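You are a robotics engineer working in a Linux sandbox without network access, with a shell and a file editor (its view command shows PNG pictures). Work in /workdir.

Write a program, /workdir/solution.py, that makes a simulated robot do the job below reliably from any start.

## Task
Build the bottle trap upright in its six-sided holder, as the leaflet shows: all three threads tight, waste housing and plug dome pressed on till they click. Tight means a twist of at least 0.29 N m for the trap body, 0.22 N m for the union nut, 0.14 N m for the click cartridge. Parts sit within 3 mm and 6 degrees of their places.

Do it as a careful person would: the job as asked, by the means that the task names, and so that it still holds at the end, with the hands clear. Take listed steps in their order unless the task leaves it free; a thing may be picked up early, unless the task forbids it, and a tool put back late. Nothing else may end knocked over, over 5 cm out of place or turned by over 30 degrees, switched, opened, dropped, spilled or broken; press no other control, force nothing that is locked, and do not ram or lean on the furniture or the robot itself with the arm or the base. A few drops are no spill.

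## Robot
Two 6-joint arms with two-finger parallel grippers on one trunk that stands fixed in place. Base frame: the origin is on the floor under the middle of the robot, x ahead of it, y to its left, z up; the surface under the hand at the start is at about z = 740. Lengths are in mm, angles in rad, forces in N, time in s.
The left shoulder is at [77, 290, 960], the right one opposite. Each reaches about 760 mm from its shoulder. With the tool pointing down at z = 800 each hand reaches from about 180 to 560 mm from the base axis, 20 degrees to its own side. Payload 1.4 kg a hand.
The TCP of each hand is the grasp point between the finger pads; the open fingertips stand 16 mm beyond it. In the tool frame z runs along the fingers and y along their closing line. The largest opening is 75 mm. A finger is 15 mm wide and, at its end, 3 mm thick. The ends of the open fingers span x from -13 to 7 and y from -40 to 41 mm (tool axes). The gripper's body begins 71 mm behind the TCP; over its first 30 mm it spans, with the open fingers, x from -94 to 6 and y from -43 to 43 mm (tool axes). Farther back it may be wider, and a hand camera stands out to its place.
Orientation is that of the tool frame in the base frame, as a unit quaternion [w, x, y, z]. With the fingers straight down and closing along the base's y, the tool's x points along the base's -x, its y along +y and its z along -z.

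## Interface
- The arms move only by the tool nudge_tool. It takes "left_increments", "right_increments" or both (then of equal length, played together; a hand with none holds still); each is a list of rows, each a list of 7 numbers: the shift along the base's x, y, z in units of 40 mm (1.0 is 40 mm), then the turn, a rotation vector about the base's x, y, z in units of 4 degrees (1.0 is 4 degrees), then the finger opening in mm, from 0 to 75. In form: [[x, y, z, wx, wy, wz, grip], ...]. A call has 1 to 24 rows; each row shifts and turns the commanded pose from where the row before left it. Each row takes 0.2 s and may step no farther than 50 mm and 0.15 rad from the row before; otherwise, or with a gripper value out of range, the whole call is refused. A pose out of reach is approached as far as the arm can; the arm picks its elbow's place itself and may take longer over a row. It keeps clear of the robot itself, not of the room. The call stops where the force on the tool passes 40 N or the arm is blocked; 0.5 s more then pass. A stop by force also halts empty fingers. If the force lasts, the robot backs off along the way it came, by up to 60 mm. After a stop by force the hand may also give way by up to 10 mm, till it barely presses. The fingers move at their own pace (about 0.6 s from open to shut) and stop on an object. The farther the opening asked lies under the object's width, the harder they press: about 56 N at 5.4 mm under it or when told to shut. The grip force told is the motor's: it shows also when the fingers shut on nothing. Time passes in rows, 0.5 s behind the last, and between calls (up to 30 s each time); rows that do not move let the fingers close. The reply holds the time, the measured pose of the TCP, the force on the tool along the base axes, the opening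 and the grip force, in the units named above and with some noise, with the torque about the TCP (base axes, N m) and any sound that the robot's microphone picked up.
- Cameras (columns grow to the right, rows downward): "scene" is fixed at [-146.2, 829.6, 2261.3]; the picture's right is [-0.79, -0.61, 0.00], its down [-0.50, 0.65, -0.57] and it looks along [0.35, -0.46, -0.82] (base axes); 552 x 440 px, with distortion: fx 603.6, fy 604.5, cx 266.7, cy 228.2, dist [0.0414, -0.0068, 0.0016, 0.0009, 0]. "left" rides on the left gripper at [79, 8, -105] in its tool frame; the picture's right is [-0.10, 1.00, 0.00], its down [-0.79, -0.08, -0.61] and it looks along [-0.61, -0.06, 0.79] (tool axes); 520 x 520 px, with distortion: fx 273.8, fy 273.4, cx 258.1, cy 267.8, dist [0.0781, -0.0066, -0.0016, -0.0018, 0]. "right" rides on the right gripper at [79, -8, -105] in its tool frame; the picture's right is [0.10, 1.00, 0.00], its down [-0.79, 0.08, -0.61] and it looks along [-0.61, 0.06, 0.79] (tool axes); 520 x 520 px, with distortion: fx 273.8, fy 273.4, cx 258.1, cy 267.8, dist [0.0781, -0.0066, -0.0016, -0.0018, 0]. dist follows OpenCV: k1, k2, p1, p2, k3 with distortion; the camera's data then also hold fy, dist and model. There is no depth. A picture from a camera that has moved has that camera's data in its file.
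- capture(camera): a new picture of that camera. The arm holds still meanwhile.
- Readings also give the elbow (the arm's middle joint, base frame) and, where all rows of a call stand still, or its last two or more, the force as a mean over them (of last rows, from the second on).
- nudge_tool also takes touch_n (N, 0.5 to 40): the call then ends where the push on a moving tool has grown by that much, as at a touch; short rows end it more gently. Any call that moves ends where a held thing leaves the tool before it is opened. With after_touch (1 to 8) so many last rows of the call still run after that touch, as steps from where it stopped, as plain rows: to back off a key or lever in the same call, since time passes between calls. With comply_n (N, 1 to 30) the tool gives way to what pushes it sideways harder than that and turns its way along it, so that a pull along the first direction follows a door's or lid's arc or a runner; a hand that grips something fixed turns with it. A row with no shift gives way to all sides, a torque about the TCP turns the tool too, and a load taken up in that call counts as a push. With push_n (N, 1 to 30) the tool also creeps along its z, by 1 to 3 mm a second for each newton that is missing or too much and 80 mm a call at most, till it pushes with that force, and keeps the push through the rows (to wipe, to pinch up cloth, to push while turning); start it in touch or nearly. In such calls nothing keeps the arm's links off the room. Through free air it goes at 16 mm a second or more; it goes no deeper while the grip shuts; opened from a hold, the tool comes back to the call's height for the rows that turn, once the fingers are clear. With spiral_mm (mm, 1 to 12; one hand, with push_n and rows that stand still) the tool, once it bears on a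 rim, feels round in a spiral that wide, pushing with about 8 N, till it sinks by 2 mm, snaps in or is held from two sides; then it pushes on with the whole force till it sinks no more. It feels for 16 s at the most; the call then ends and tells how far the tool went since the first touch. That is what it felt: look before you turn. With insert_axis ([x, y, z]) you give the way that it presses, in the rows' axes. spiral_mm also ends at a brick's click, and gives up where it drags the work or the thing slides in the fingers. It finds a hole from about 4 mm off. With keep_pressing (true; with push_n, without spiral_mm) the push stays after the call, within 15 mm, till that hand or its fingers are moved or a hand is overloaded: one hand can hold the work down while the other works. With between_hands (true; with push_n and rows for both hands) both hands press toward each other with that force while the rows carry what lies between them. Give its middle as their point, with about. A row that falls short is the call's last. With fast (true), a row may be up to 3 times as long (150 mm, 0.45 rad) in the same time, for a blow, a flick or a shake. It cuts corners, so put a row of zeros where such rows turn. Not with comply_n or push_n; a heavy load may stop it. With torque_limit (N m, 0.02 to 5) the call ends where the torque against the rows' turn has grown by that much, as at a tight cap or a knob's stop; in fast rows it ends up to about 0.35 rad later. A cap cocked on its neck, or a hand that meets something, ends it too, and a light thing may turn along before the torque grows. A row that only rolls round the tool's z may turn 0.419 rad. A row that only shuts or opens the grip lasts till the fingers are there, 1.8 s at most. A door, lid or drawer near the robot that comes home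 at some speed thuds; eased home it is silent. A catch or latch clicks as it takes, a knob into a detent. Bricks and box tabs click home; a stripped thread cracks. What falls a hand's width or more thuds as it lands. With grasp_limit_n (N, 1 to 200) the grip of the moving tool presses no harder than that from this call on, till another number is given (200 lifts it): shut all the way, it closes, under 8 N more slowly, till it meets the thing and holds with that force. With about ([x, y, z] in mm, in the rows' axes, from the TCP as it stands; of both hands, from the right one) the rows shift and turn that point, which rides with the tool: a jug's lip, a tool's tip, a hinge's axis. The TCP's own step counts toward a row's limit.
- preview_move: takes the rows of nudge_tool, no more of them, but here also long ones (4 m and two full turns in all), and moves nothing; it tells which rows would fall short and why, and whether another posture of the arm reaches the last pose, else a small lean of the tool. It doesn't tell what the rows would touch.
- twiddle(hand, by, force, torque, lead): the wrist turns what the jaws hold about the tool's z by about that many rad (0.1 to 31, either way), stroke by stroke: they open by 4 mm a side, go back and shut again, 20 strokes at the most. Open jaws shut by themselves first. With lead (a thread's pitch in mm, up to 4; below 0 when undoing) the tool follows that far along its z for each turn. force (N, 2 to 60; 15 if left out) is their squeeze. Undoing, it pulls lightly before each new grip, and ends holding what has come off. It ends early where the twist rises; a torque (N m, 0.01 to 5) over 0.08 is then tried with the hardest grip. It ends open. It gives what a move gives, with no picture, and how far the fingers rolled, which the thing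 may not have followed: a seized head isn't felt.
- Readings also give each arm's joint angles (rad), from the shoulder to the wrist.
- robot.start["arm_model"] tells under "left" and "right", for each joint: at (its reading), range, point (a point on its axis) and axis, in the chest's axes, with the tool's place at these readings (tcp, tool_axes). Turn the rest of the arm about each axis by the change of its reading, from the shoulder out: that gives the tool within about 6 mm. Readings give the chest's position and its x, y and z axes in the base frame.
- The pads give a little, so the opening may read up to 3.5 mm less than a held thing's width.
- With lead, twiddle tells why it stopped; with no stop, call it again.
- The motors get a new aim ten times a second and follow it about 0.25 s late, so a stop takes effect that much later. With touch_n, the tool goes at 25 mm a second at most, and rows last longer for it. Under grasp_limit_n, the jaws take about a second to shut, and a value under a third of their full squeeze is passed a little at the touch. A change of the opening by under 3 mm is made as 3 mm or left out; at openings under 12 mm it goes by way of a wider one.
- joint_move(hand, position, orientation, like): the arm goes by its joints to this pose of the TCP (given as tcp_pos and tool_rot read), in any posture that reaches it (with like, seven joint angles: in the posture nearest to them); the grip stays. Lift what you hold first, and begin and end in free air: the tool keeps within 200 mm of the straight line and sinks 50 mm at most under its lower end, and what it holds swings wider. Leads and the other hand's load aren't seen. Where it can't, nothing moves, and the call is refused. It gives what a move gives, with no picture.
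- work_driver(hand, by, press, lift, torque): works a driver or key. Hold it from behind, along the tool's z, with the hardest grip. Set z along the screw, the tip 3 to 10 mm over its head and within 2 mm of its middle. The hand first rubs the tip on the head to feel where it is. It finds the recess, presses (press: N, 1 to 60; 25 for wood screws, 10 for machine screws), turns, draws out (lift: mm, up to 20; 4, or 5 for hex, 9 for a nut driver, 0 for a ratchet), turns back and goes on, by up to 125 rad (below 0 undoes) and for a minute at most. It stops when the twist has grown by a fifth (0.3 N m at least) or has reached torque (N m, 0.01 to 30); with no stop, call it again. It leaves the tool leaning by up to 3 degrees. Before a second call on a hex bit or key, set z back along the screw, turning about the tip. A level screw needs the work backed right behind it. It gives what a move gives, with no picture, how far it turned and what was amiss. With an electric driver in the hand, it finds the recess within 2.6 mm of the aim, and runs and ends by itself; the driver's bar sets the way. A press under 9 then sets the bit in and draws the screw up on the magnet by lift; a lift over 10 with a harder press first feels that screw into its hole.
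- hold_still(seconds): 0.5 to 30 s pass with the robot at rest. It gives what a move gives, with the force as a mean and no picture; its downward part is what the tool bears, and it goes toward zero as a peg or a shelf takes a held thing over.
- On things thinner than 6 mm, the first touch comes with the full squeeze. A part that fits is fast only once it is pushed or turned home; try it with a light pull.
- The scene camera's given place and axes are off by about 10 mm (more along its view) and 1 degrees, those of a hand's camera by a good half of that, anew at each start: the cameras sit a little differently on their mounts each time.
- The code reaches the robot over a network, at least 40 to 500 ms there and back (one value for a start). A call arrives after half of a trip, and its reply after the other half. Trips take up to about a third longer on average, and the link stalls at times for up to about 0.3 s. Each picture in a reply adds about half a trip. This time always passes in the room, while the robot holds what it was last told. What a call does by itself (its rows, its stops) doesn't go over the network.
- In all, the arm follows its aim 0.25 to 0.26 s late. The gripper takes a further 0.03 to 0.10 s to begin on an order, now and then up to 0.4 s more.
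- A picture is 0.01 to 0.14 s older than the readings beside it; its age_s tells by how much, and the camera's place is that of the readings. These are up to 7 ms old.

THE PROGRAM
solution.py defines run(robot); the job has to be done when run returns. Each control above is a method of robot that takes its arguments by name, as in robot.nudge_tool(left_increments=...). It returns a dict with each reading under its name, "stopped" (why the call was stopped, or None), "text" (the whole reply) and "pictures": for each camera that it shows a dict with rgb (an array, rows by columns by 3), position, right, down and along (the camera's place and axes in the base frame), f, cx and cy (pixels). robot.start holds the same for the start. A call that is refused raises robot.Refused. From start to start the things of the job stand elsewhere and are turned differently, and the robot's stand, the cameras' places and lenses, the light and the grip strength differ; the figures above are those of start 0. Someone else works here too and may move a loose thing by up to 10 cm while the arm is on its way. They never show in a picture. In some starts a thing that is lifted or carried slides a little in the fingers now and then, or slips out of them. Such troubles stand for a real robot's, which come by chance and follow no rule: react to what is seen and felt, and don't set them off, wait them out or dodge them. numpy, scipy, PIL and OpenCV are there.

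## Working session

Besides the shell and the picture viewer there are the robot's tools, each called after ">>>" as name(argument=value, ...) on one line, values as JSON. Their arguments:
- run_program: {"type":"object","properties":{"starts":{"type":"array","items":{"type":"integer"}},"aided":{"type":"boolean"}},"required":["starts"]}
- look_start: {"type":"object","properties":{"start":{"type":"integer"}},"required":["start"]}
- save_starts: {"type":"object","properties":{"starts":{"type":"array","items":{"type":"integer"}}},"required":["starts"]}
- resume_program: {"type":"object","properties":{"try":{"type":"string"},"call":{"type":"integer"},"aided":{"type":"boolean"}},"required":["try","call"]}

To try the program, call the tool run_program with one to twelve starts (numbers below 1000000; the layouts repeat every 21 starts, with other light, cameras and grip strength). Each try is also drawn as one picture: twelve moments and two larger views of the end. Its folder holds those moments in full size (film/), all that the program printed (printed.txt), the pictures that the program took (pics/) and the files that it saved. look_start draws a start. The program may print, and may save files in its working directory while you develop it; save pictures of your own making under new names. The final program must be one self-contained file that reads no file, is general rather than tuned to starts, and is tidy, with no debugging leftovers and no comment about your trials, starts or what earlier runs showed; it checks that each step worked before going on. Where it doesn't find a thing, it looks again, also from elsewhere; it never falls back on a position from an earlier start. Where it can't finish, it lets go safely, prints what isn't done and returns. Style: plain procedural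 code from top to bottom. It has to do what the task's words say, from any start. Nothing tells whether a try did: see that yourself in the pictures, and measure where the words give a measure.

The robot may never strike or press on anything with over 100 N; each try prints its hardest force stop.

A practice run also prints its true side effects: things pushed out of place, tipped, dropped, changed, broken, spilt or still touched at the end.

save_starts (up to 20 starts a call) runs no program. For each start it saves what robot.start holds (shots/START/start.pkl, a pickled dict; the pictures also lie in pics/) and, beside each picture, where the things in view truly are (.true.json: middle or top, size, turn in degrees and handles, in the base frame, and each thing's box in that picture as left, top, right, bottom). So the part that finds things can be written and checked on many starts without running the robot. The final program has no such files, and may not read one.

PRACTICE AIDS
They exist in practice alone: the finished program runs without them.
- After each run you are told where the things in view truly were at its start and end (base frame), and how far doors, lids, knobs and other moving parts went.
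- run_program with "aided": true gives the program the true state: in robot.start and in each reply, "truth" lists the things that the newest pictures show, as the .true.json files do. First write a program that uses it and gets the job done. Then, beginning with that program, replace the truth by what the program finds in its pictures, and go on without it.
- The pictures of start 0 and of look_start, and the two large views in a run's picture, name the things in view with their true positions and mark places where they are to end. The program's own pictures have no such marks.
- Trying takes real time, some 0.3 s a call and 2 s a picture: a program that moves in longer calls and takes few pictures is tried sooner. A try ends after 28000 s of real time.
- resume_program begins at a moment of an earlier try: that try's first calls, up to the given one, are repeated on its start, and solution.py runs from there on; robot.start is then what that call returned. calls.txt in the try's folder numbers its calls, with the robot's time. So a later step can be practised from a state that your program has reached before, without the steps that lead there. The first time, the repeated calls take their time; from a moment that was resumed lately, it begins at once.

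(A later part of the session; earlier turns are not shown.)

View /workdir/dev/a.png

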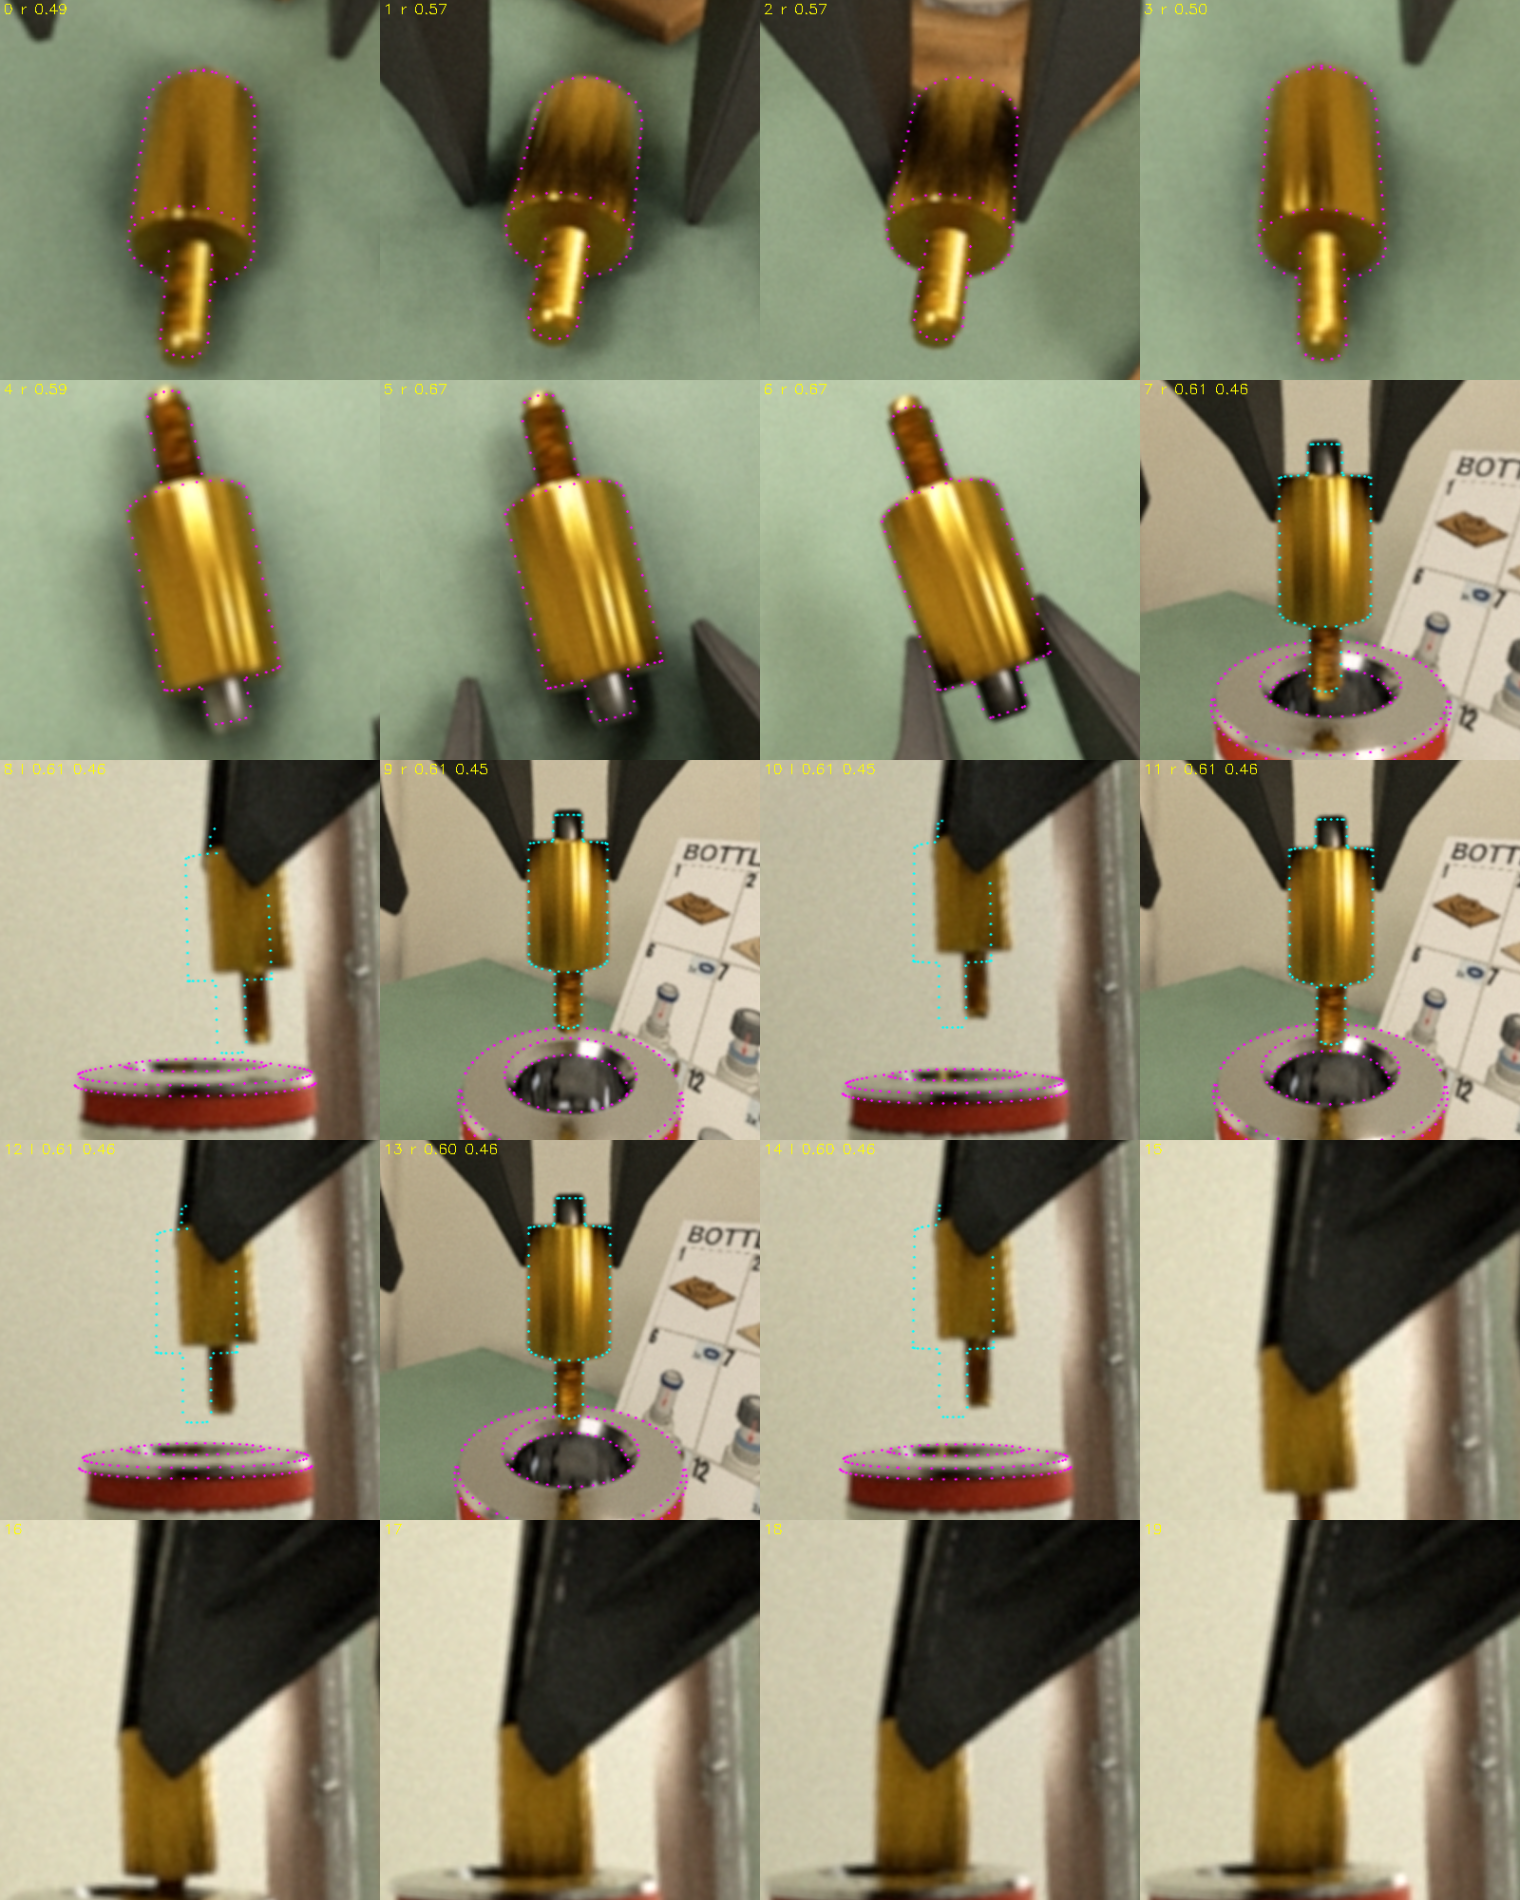

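```bash
cd /workdir/dev; wc -l src/*.py *.py
```

```text
    91 src/10_math.py
   115 src/20_arm.py
   175 src/30_move.py
   224 src/40_see.py
    49 src/45_shapes.py
    72 src/46_parts.py
   131 src/50_fixed.py
    39 src/55_world.py
   133 src/60_cal.py
   149 src/70_grasp.py
   150 src/75_handle.py
    40 src/80_press.py
    24 src/85_screw.py
    91 ba1.py
    18 c1.py
    50 c2.py
    33 c3.py
    18 c4.py
    27 cam.py
  1416 core.py
    46 dbg.py
    40 dimba.py
     1 dv.py
    39 e1.py
    41 e2.py
    25 e3.py
     7 e4.py
     9 e5.py
    22 edge.py
    34 em1.py
     8 f1.py
    30 f2.py
    33 f3.py
    32 f4.py
    14 g1.py
    33 kin.py
    14 leaf.py
    82 lib.py
     5 ms.py
    10 p1.py
    54 p2.py
    31 p3.py
     5 t1.py
    13 t2.py
     7 t3.py
     9 t4.py
     6 t5.py
    14 w1.py
   156 xcommon.py
  3865 total
```

```bash
cd /workdir/dev; cat src/0*.py src/10_math.py src/20_arm.py src/30_move.py 2>/dev/null
```

```text
"""Builds the bottle trap in its holder, step by step as the leaflet shows.

Lengths are in mm, angles in rad. A pose is a pair (place, rotation matrix) in the base frame.
"""
from types import SimpleNamespace

import cv2
import numpy as np
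from scipy.spatial.distance import cdist
from scipy.spatial.transform import Rotation

TABLE = 740.0
SIDE = {"left": 1.0, "right": -1.0}
OTHER = {"left": "right", "right": "left"}
UP = np.array([0.0, 0.0, 1.0])
DOWN = np.diag([-1.0, 1.0, -1.0])
DEG = np.pi / 180

S = SimpleNamespace()  # what the program knows about the robot and the table


class Trouble(Exception):
    """A step did not work out."""


# ---------------------------------------------------------------- geometry

def rx(a):
    c, s = np.cos(a), np.sin(a)
    return np.array([[1, 0, 0], [0, c, -s], [0, s, c]])


def ry(a):
    c, s = np.cos(a), np.sin(a)
    return np.array([[c, 0, s], [0, 1, 0], [-s, 0, c]])


def rz(a):
    c, s = np.cos(a), np.sin(a)
    return np.array([[c, -s, 0], [s, c, 0], [0, 0, 1]])


def turn(vector):
    return cv2.Rodrigues(np.asarray(vector, float))[0]


def turn_vector(R):
    return Rotation.from_matrix(R).as_rotvec()


def norm(v):
    return np.linalg.norm(v, axis=-1)


def unit(v):
    return v / np.maximum(norm(v), 1e-9)[..., None]


def wrap(a, period=2 * np.pi):
    return (a + period / 2) % period - period / 2


def bearing(v):
    return np.arctan2(v[1], v[0])


def level(a):
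    return np.array([np.cos(a), np.sin(a), 0.0])


def swing(a, b):
    """The shortest turn that takes direction a to direction b."""
    axis = np.cross(a, b)
    return turn(unit(axis) * np.arctan2(norm(axis), a @ b))


def compose(a, b):
    return a[0] + a[1] @ b[0], a[1] @ b[1]


def invert(a):
    return -a[1].T @ a[0], a[1].T


def place(pose, points):
    return np.asarray(points, float) @ pose[1].T + pose[0]


def tool(heading, tilt):
    """Fingers closing level, leaning from straight down toward the heading."""
    return rz(heading) @ ry(-tilt) @ DOWN
# ---------------------------------------------------------------- the arms

JOINT_LOW = np.array([-2.58, -1.53, 0.36, -1.535, 0.035, -2.059])
JOINT_HIGH = np.array([2.58, 2.05, 3.05, 1.535, 3.106, 2.059])
UPPER_ARM, FOREARM, FOREARM_BEND = 264.0, 252.24, 0.2402
WRIST_TO_TCP = np.array([44.0, 0.0, 166.3])
# An arm's errors: joint offsets, give under weight, play of the wrist joints, the camera's mount, the arm's foot.
OFFSETS, GIVE, PLAY, MOUNT, FOOT = slice(0, 6), slice(6, 11), slice(11, 14), slice(14, 20), slice(20, 25)
ERROR_USUAL = np.r_[[0] * 6, 0, 0.1, 0.3, 0.3, 0.3, 0.1, 0.1, 0.3, [0] * 11] * DEG
ERROR_SPREAD = np.r_[np.array([2, 2, 2, 3, 3, 3, 0.1, 0.1, 0.3, 0.5, 0.5, 0.07, 0.07, 0.2]) * DEG,
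                     5.5, 3.5, 5.5, [0.35 * DEG] * 3, 2, 2, 2, 0.5 * DEG, 0.5 * DEG]


def shoulder(hand):
    return np.array([60.0, 300.0 * SIDE[hand], 960.0])


def links(hand, q):
    """The places of shoulder, elbow, forearm's end and wrist, and the tool's pose."""
    s = SIDE[hand]
    column = rz(-s * q[0])
    upper = column @ ry(q[1])
    fore = upper @ ry(q[2] - np.pi / 2)
    wrist = fore @ ry(q[3] - np.pi / 2)
    R = wrist @ rx(s * (q[4] - np.pi / 2)) @ rz(s * q[5]) @ DOWN
    steps = [shoulder(hand) + 20 * column[:, 0], UPPER_ARM * upper[:, 2], fore @ [245, 0, 60], -74 * wrist[:, 2]]
    points = np.cumsum(steps, 0)
    return points, (points[3] + R @ WRIST_TO_TCP, R)


def forward(hand, q):
    return links(hand, q)[1]


def inverse(hand, pose, loose=False):
    """The joint angles for a tool pose; None beyond the arm's length, unless loose."""
    s = SIDE[hand]
    wrist = pose[0] - pose[1] @ WRIST_TO_TCP - shoulder(hand)
    column = bearing(wrist)
    M = rz(-column) @ pose[1] @ DOWN
    pitch = np.arctan2(M[0, 2], M[2, 2])
    x = np.hypot(wrist[0], wrist[1]) - 20 + 74 * np.sin(pitch)
    z = wrist[2] + 74 * np.cos(pitch)
    c = (x * x + z * z - UPPER_ARM ** 2 - FOREARM ** 2) / (2 * UPPER_ARM * FOREARM)
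    if abs(c) > 1 and not loose:
        return None
    bend = np.arccos(np.clip(c, -1, 1))
    q1 = np.arctan2(x, z) - np.arctan2(FOREARM * np.sin(bend), UPPER_ARM + FOREARM * np.cos(bend))
    q2 = bend + FOREARM_BEND
    return np.array([-s * column, q1, q2, pitch - q1 - q2 + np.pi,
                     np.pi / 2 - s * np.arcsin(np.clip(M[1, 2], -1, 1)), s * np.arctan2(M[1, 0], M[1, 1])])


def weight_torques(hand, q):
    """Roughly what the arm's own weight puts on its joints, in N m."""
    s = SIDE[hand]
    points, pose = links(hand, q)
    across = rz(-s * q[0])[:, 1]
    masses = [(1.47, (points[0] + points[1]) / 2), (0.98, (points[1] + points[2]) / 2),
              (0.47, (points[2] + points[3]) / 2), (0.40, points[3]), (0.75, place(pose, [-36, 0, -100]))]
    axes = [across, across, across, s * unit(np.cross(across, -pose[1][:, 2])), -s * pose[1][:, 2]]
    pivots = [points[0], points[1], points[2], points[3], points[3]]
    torques = [0.0]
    for k, (axis, pivot) in enumerate(zip(axes, pivots)):
        lever = sum(m * (at - pivot) for m, at in masses[k:])
        torques.append(0.00981 * (lever[0] * axis[1] - lever[1] * axis[0]))
    return np.array(torques)


def joint_errors(torques, errors):
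    play = np.r_[0, 0, 0, errors[PLAY]] * np.tanh(torques / 0.05)
    return errors[OFFSETS] + np.r_[0, errors[GIVE]] * torques + play


def foot_error(hand, errors):
    R = turn([*errors[FOOT][3:], 0])
    return errors[FOOT][:3] + shoulder(hand) - R @ shoulder(hand), R


def real_pose(hand, q, errors, torques=None):
    """Where the tool really is when the motors read these angles."""
    torques = weight_torques(hand, q) if torques is None else torques
    return compose(foot_error(hand, errors), forward(hand, q + joint_errors(torques, errors)))


def true_pose(hand, read):
    return real_pose(hand, inverse(hand, read, loose=True), S.errors[hand])


def motor_joints(hand, pose):
    """The motor angles that really put the tool at this pose."""
    errors = S.errors[hand]
    real = inverse(hand, compose(invert(foot_error(hand, errors)), pose), loose=True)
    q = real - errors[OFFSETS]
    for _ in range(2):
        q = real - joint_errors(weight_torques(hand, q), errors)
    return q


def slack(hand, pose):
    """How far the nearest joint is from its limit at this pose; negative out of reach."""
    q = inverse(hand, pose)
    if q is None:
        return -1.0
    stretch = q[2] - JOINT_LOW[2]
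    q = q - S.errors[hand][OFFSETS]
    return min((q - JOINT_LOW).min(), (JOINT_HIGH - q).min(), stretch)


def mount(hand, errors=None):
    """The hand camera's pose in the tool frame, as built or with an arm's errors."""
    s = SIDE[hand]
    at = np.array([79.2, 7.75 * s, -104.8])
    R = turn([-0.4966, -0.5473, 1.6019] if s > 0 else [-0.5334, -0.4838, 1.4153])
    return (at, R) if errors is None else (at + errors[MOUNT][:3], turn(errors[MOUNT][3:]) @ R)
# ---------------------------------------------------------------- keeping clear of things

# Balls (x, y, z, radius) that cover a shut finger and the rest of the hand, in the tool frame.
FINGER_BALLS = np.array([[4.5, 1.5, 13.5, 2], [-3, 1.5, 13.5, 2], [4, 2.3, 6, 2.6], [-10, 2, 6, 2.4], [4, 2.8, -3, 3], [-18, 2.8, -3, 3],
                         [3, 4, -12, 4], [-11, 4, -12, 4], [-25, 4, -12, 4], [1, 7, -26, 7], [-17, 7, -26, 7], [-36, 7, -26, 7],
                         [-2, 11, -42, 10], [-26, 11, -42, 10], [-50, 11, -42, 10],
                         [-5, 13, -60, 13], [-36, 13, -60, 13], [-64, 13, -60, 13], [-84, 13, -70, 13]])
HAND_BALLS = np.array([[x, y, -82, 16] for x in (-9, -44, -80) for y in (-30, 0, 30)]
                      + [[-44, 0, -115, 36], [-44, 0, -160, 38], [-44, 0, -200, 40], [-90, 0, -190, 38]]
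                      + [[10, 0, -122, 10], [35, 0, -120, 10], [60, 0, -117, 10]])


def hand_balls(hand, gap):
    cameras = [[*(lens - 12 * axes[:, 2]), 15] for lens, axes in (mount(hand), mount(hand, S.errors[hand]))]
    return np.vstack([(FINGER_BALLS + [0, gap / 2, 0, 0]) * [1, side, 1, 1] for side in (1, -1)] + [HAND_BALLS, cameras])


def arm_balls(hand, pose, balls):
    """Balls that ride with the tool, put into the base frame, and those of the forearm."""
    joints = links(hand, inverse(hand, pose, loose=True))[0]
    forearm = np.c_[np.linspace(joints[1], joints[2], 5), [40] * 5]
    return np.vstack([np.c_[place(pose, balls[:, :3]), balls[:, 3]], forearm])


def surroundings(blocks, table=True):
    """A function that tells how near some balls come to the table or to blocks (pose, half size, rounded or not)."""
    middles, axes = np.array([b[0][0] for b in blocks], float), np.array([b[0][1] for b in blocks])
    halves, rounded = np.array([b[1] for b in blocks], float), np.array([b[2] for b in blocks])

    def nearest(balls):
        out = np.abs((balls[:, :3] - middles[:, None]) @ axes)
        out[rounded, :, 0], out[rounded, :, 1] = norm(out[rounded, :, :2]), 0
        out -= halves[:, None]
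        distance = (norm(np.maximum(out, 0)) + np.minimum(out.max(-1), 0)).min(0)
        return ((np.minimum(distance, balls[:, 2] - TABLE) if table else distance) - balls[:, 3]).min()
    return nearest


def room_for(hand):
    """A function that tells how near the arm, with what it holds, comes to anything at a pose of its tool."""
    other = OTHER[hand]
    its_balls = arm_balls(other, aim(other), hand_balls(other, S.grip[other]))
    own = np.vstack([hand_balls(hand, S.gap[hand]), S.load[hand]])
    nearest = surroundings(obstacles())

    def room(pose):
        balls = arm_balls(hand, pose, own)
        return min(nearest(balls), (cdist(balls[:, :3], its_balls[:, :3]) - its_balls[:, 3] - balls[:, 3:]).min() - 15)
    return room


# ---------------------------------------------------------------- moving

def read_pose(reply, hand):
    w, x, y, z = reply[hand + "_tool_rot"]
    return np.array(reply[hand + "_tcp_pos"], float), Rotation.from_quat([x, y, z, w]).as_matrix()


def note(reply):
    S.reply = reply
    for hand in SIDE:
        S.read[hand] = read_pose(reply, hand)
        S.gap[hand] = reply[hand + "_finger_gap"]
    return reply


def here(hand):
    return true_pose(hand, S.read[hand])


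def aim(hand):
    return true_pose(hand, S.command[hand])


def send(hand, path, **options):
    """Plays a path of motor poses with the grip that is set; gives the last reply."""
    for first in range(0, len(path), 24):
        rows = []
        for pose in path[first:first + 24]:
            before = S.command[hand]
            rows.append([*((pose[0] - before[0]) / 40), *(turn_vector(pose[1] @ before[1].T) / (4 * DEG)), S.grip[hand]])
            S.command[hand] = pose
        reply = note(S.robot.nudge_tool(**{hand + "_increments": np.array(rows).tolist()}, **options))
        if reply["stopped"] or "out of reach" in reply["text"]:
            S.command[hand] = S.read[hand]
            break
    return reply


def joint_steps(hand, start, goal, step=35.0):
    """Motor angles along the way from one posture to another, a row apart."""
    probe = [forward(hand, start + (goal - start) * u) for u in np.linspace(0, 1, 7)]
    length = 6 * max(max(norm(b[0] - a[0]) / step, norm(turn_vector(b[1] @ a[1].T)) / 0.125)
                     for a, b in zip(probe, probe[1:]))
    return np.linspace(start, goal, int(length) + 2)[1:]


def line_steps(start, goal, step):
    """Poses along the straight way from one pose to another."""
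    shift, turning = goal[0] - start[0], turn_vector(goal[1] @ start[1].T)
    rows = int(max(norm(shift) / step, norm(turning) / 0.1)) + 1
    return [(start[0] + shift * k / rows, turn(turning * k / rows) @ start[1]) for k in range(1, rows + 1)]


def follow(hand, poses, **options):
    return send(hand, [forward(hand, motor_joints(hand, pose)) for pose in poses], **options)


def go_straight(hand, pose, step=15.0, **options):
    return follow(hand, line_steps(aim(hand), pose, step), **options)


def shift_by(hand, shift, step=15.0, **options):
    at, R = aim(hand)
    return go_straight(hand, (at + shift, R), step, **options)


def set_grip(hand, opening, **options):
    S.grip[hand] = float(np.clip(opening, 0, 75))
    return send(hand, [S.command[hand]], **options)


def find_way(hand, start, goal):
    """Postures that lead from one to another clear of everything, or None."""
    room_at = room_for(hand)

    def room(q):
        return room_at(real_pose(hand, q, S.errors[hand]))

    def free(a, b):
        return all(room(q) + 2 > min(25, *(there + 0.3 * norm(forward(hand, q)[0] - at) for there, at in ends))
                   for q in joint_steps(hand, a, b, 20))

    ends = [(room(q), forward(hand, q)[0]) for q in (start, goal)]
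    if ends[1][0] < 0:
        return None
    if free(start, goal):
        return [goal]
    random = np.random.default_rng(0)
    for spread in (0.25, 0.5, 0.8):
        stops = [np.clip(start + u * (goal - start) + spread * (random.normal(size=6) * 0.6 + [0, -0.8, 0, 0, 0, 0]),
                         JOINT_LOW + 0.1, JOINT_HIGH - 0.1) for u in np.linspace(0, 1, 30)]
        stops = sorted((q for q in stops if room(q) > 30), key=lambda q: norm(q - start) + norm(q - goal))
        first, last = [], []
        for stop in stops:
            first += [stop] * free(start, stop)
            last += [stop] * free(stop, goal)
            if first and last and first[-1] is last[-1]:
                return [stop, goal]
        for a, b in sorted(((a, b) for a in first for b in last), key=lambda ab: norm(ab[0] - ab[1]))[:12]:
            if free(a, b):
                return [a, b, goal]
    return None


def travel(hand, pose, make_room=True):
    """Takes the hand to a pose by a way that is clear; the other hand makes room if it has to."""
    q = inverse(hand, S.command[hand], loose=True)
    way = find_way(hand, q, motor_joints(hand, pose))
    if way is None and make_room:
        park(OTHER[hand], False)
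        way = find_way(hand, q, motor_joints(hand, pose))
    if way is None:
        raise Trouble(f"no clear way for the {hand} hand")
    path = []
    for stop in way:
        path += [forward(hand, step) for step in joint_steps(hand, q, stop)]
        q = stop
    reply = send(hand, path)
    if reply["stopped"] or norm(here(hand)[0] - pose[0]) > 20:
        raise Trouble(f"the {hand} hand was stopped on its way")


def park(hand, make_room=True):
    travel(hand, (np.array([215, 470 * SIDE[hand], 1010.0]), tool(0.8 * SIDE[hand], 0.3)), make_room)
```

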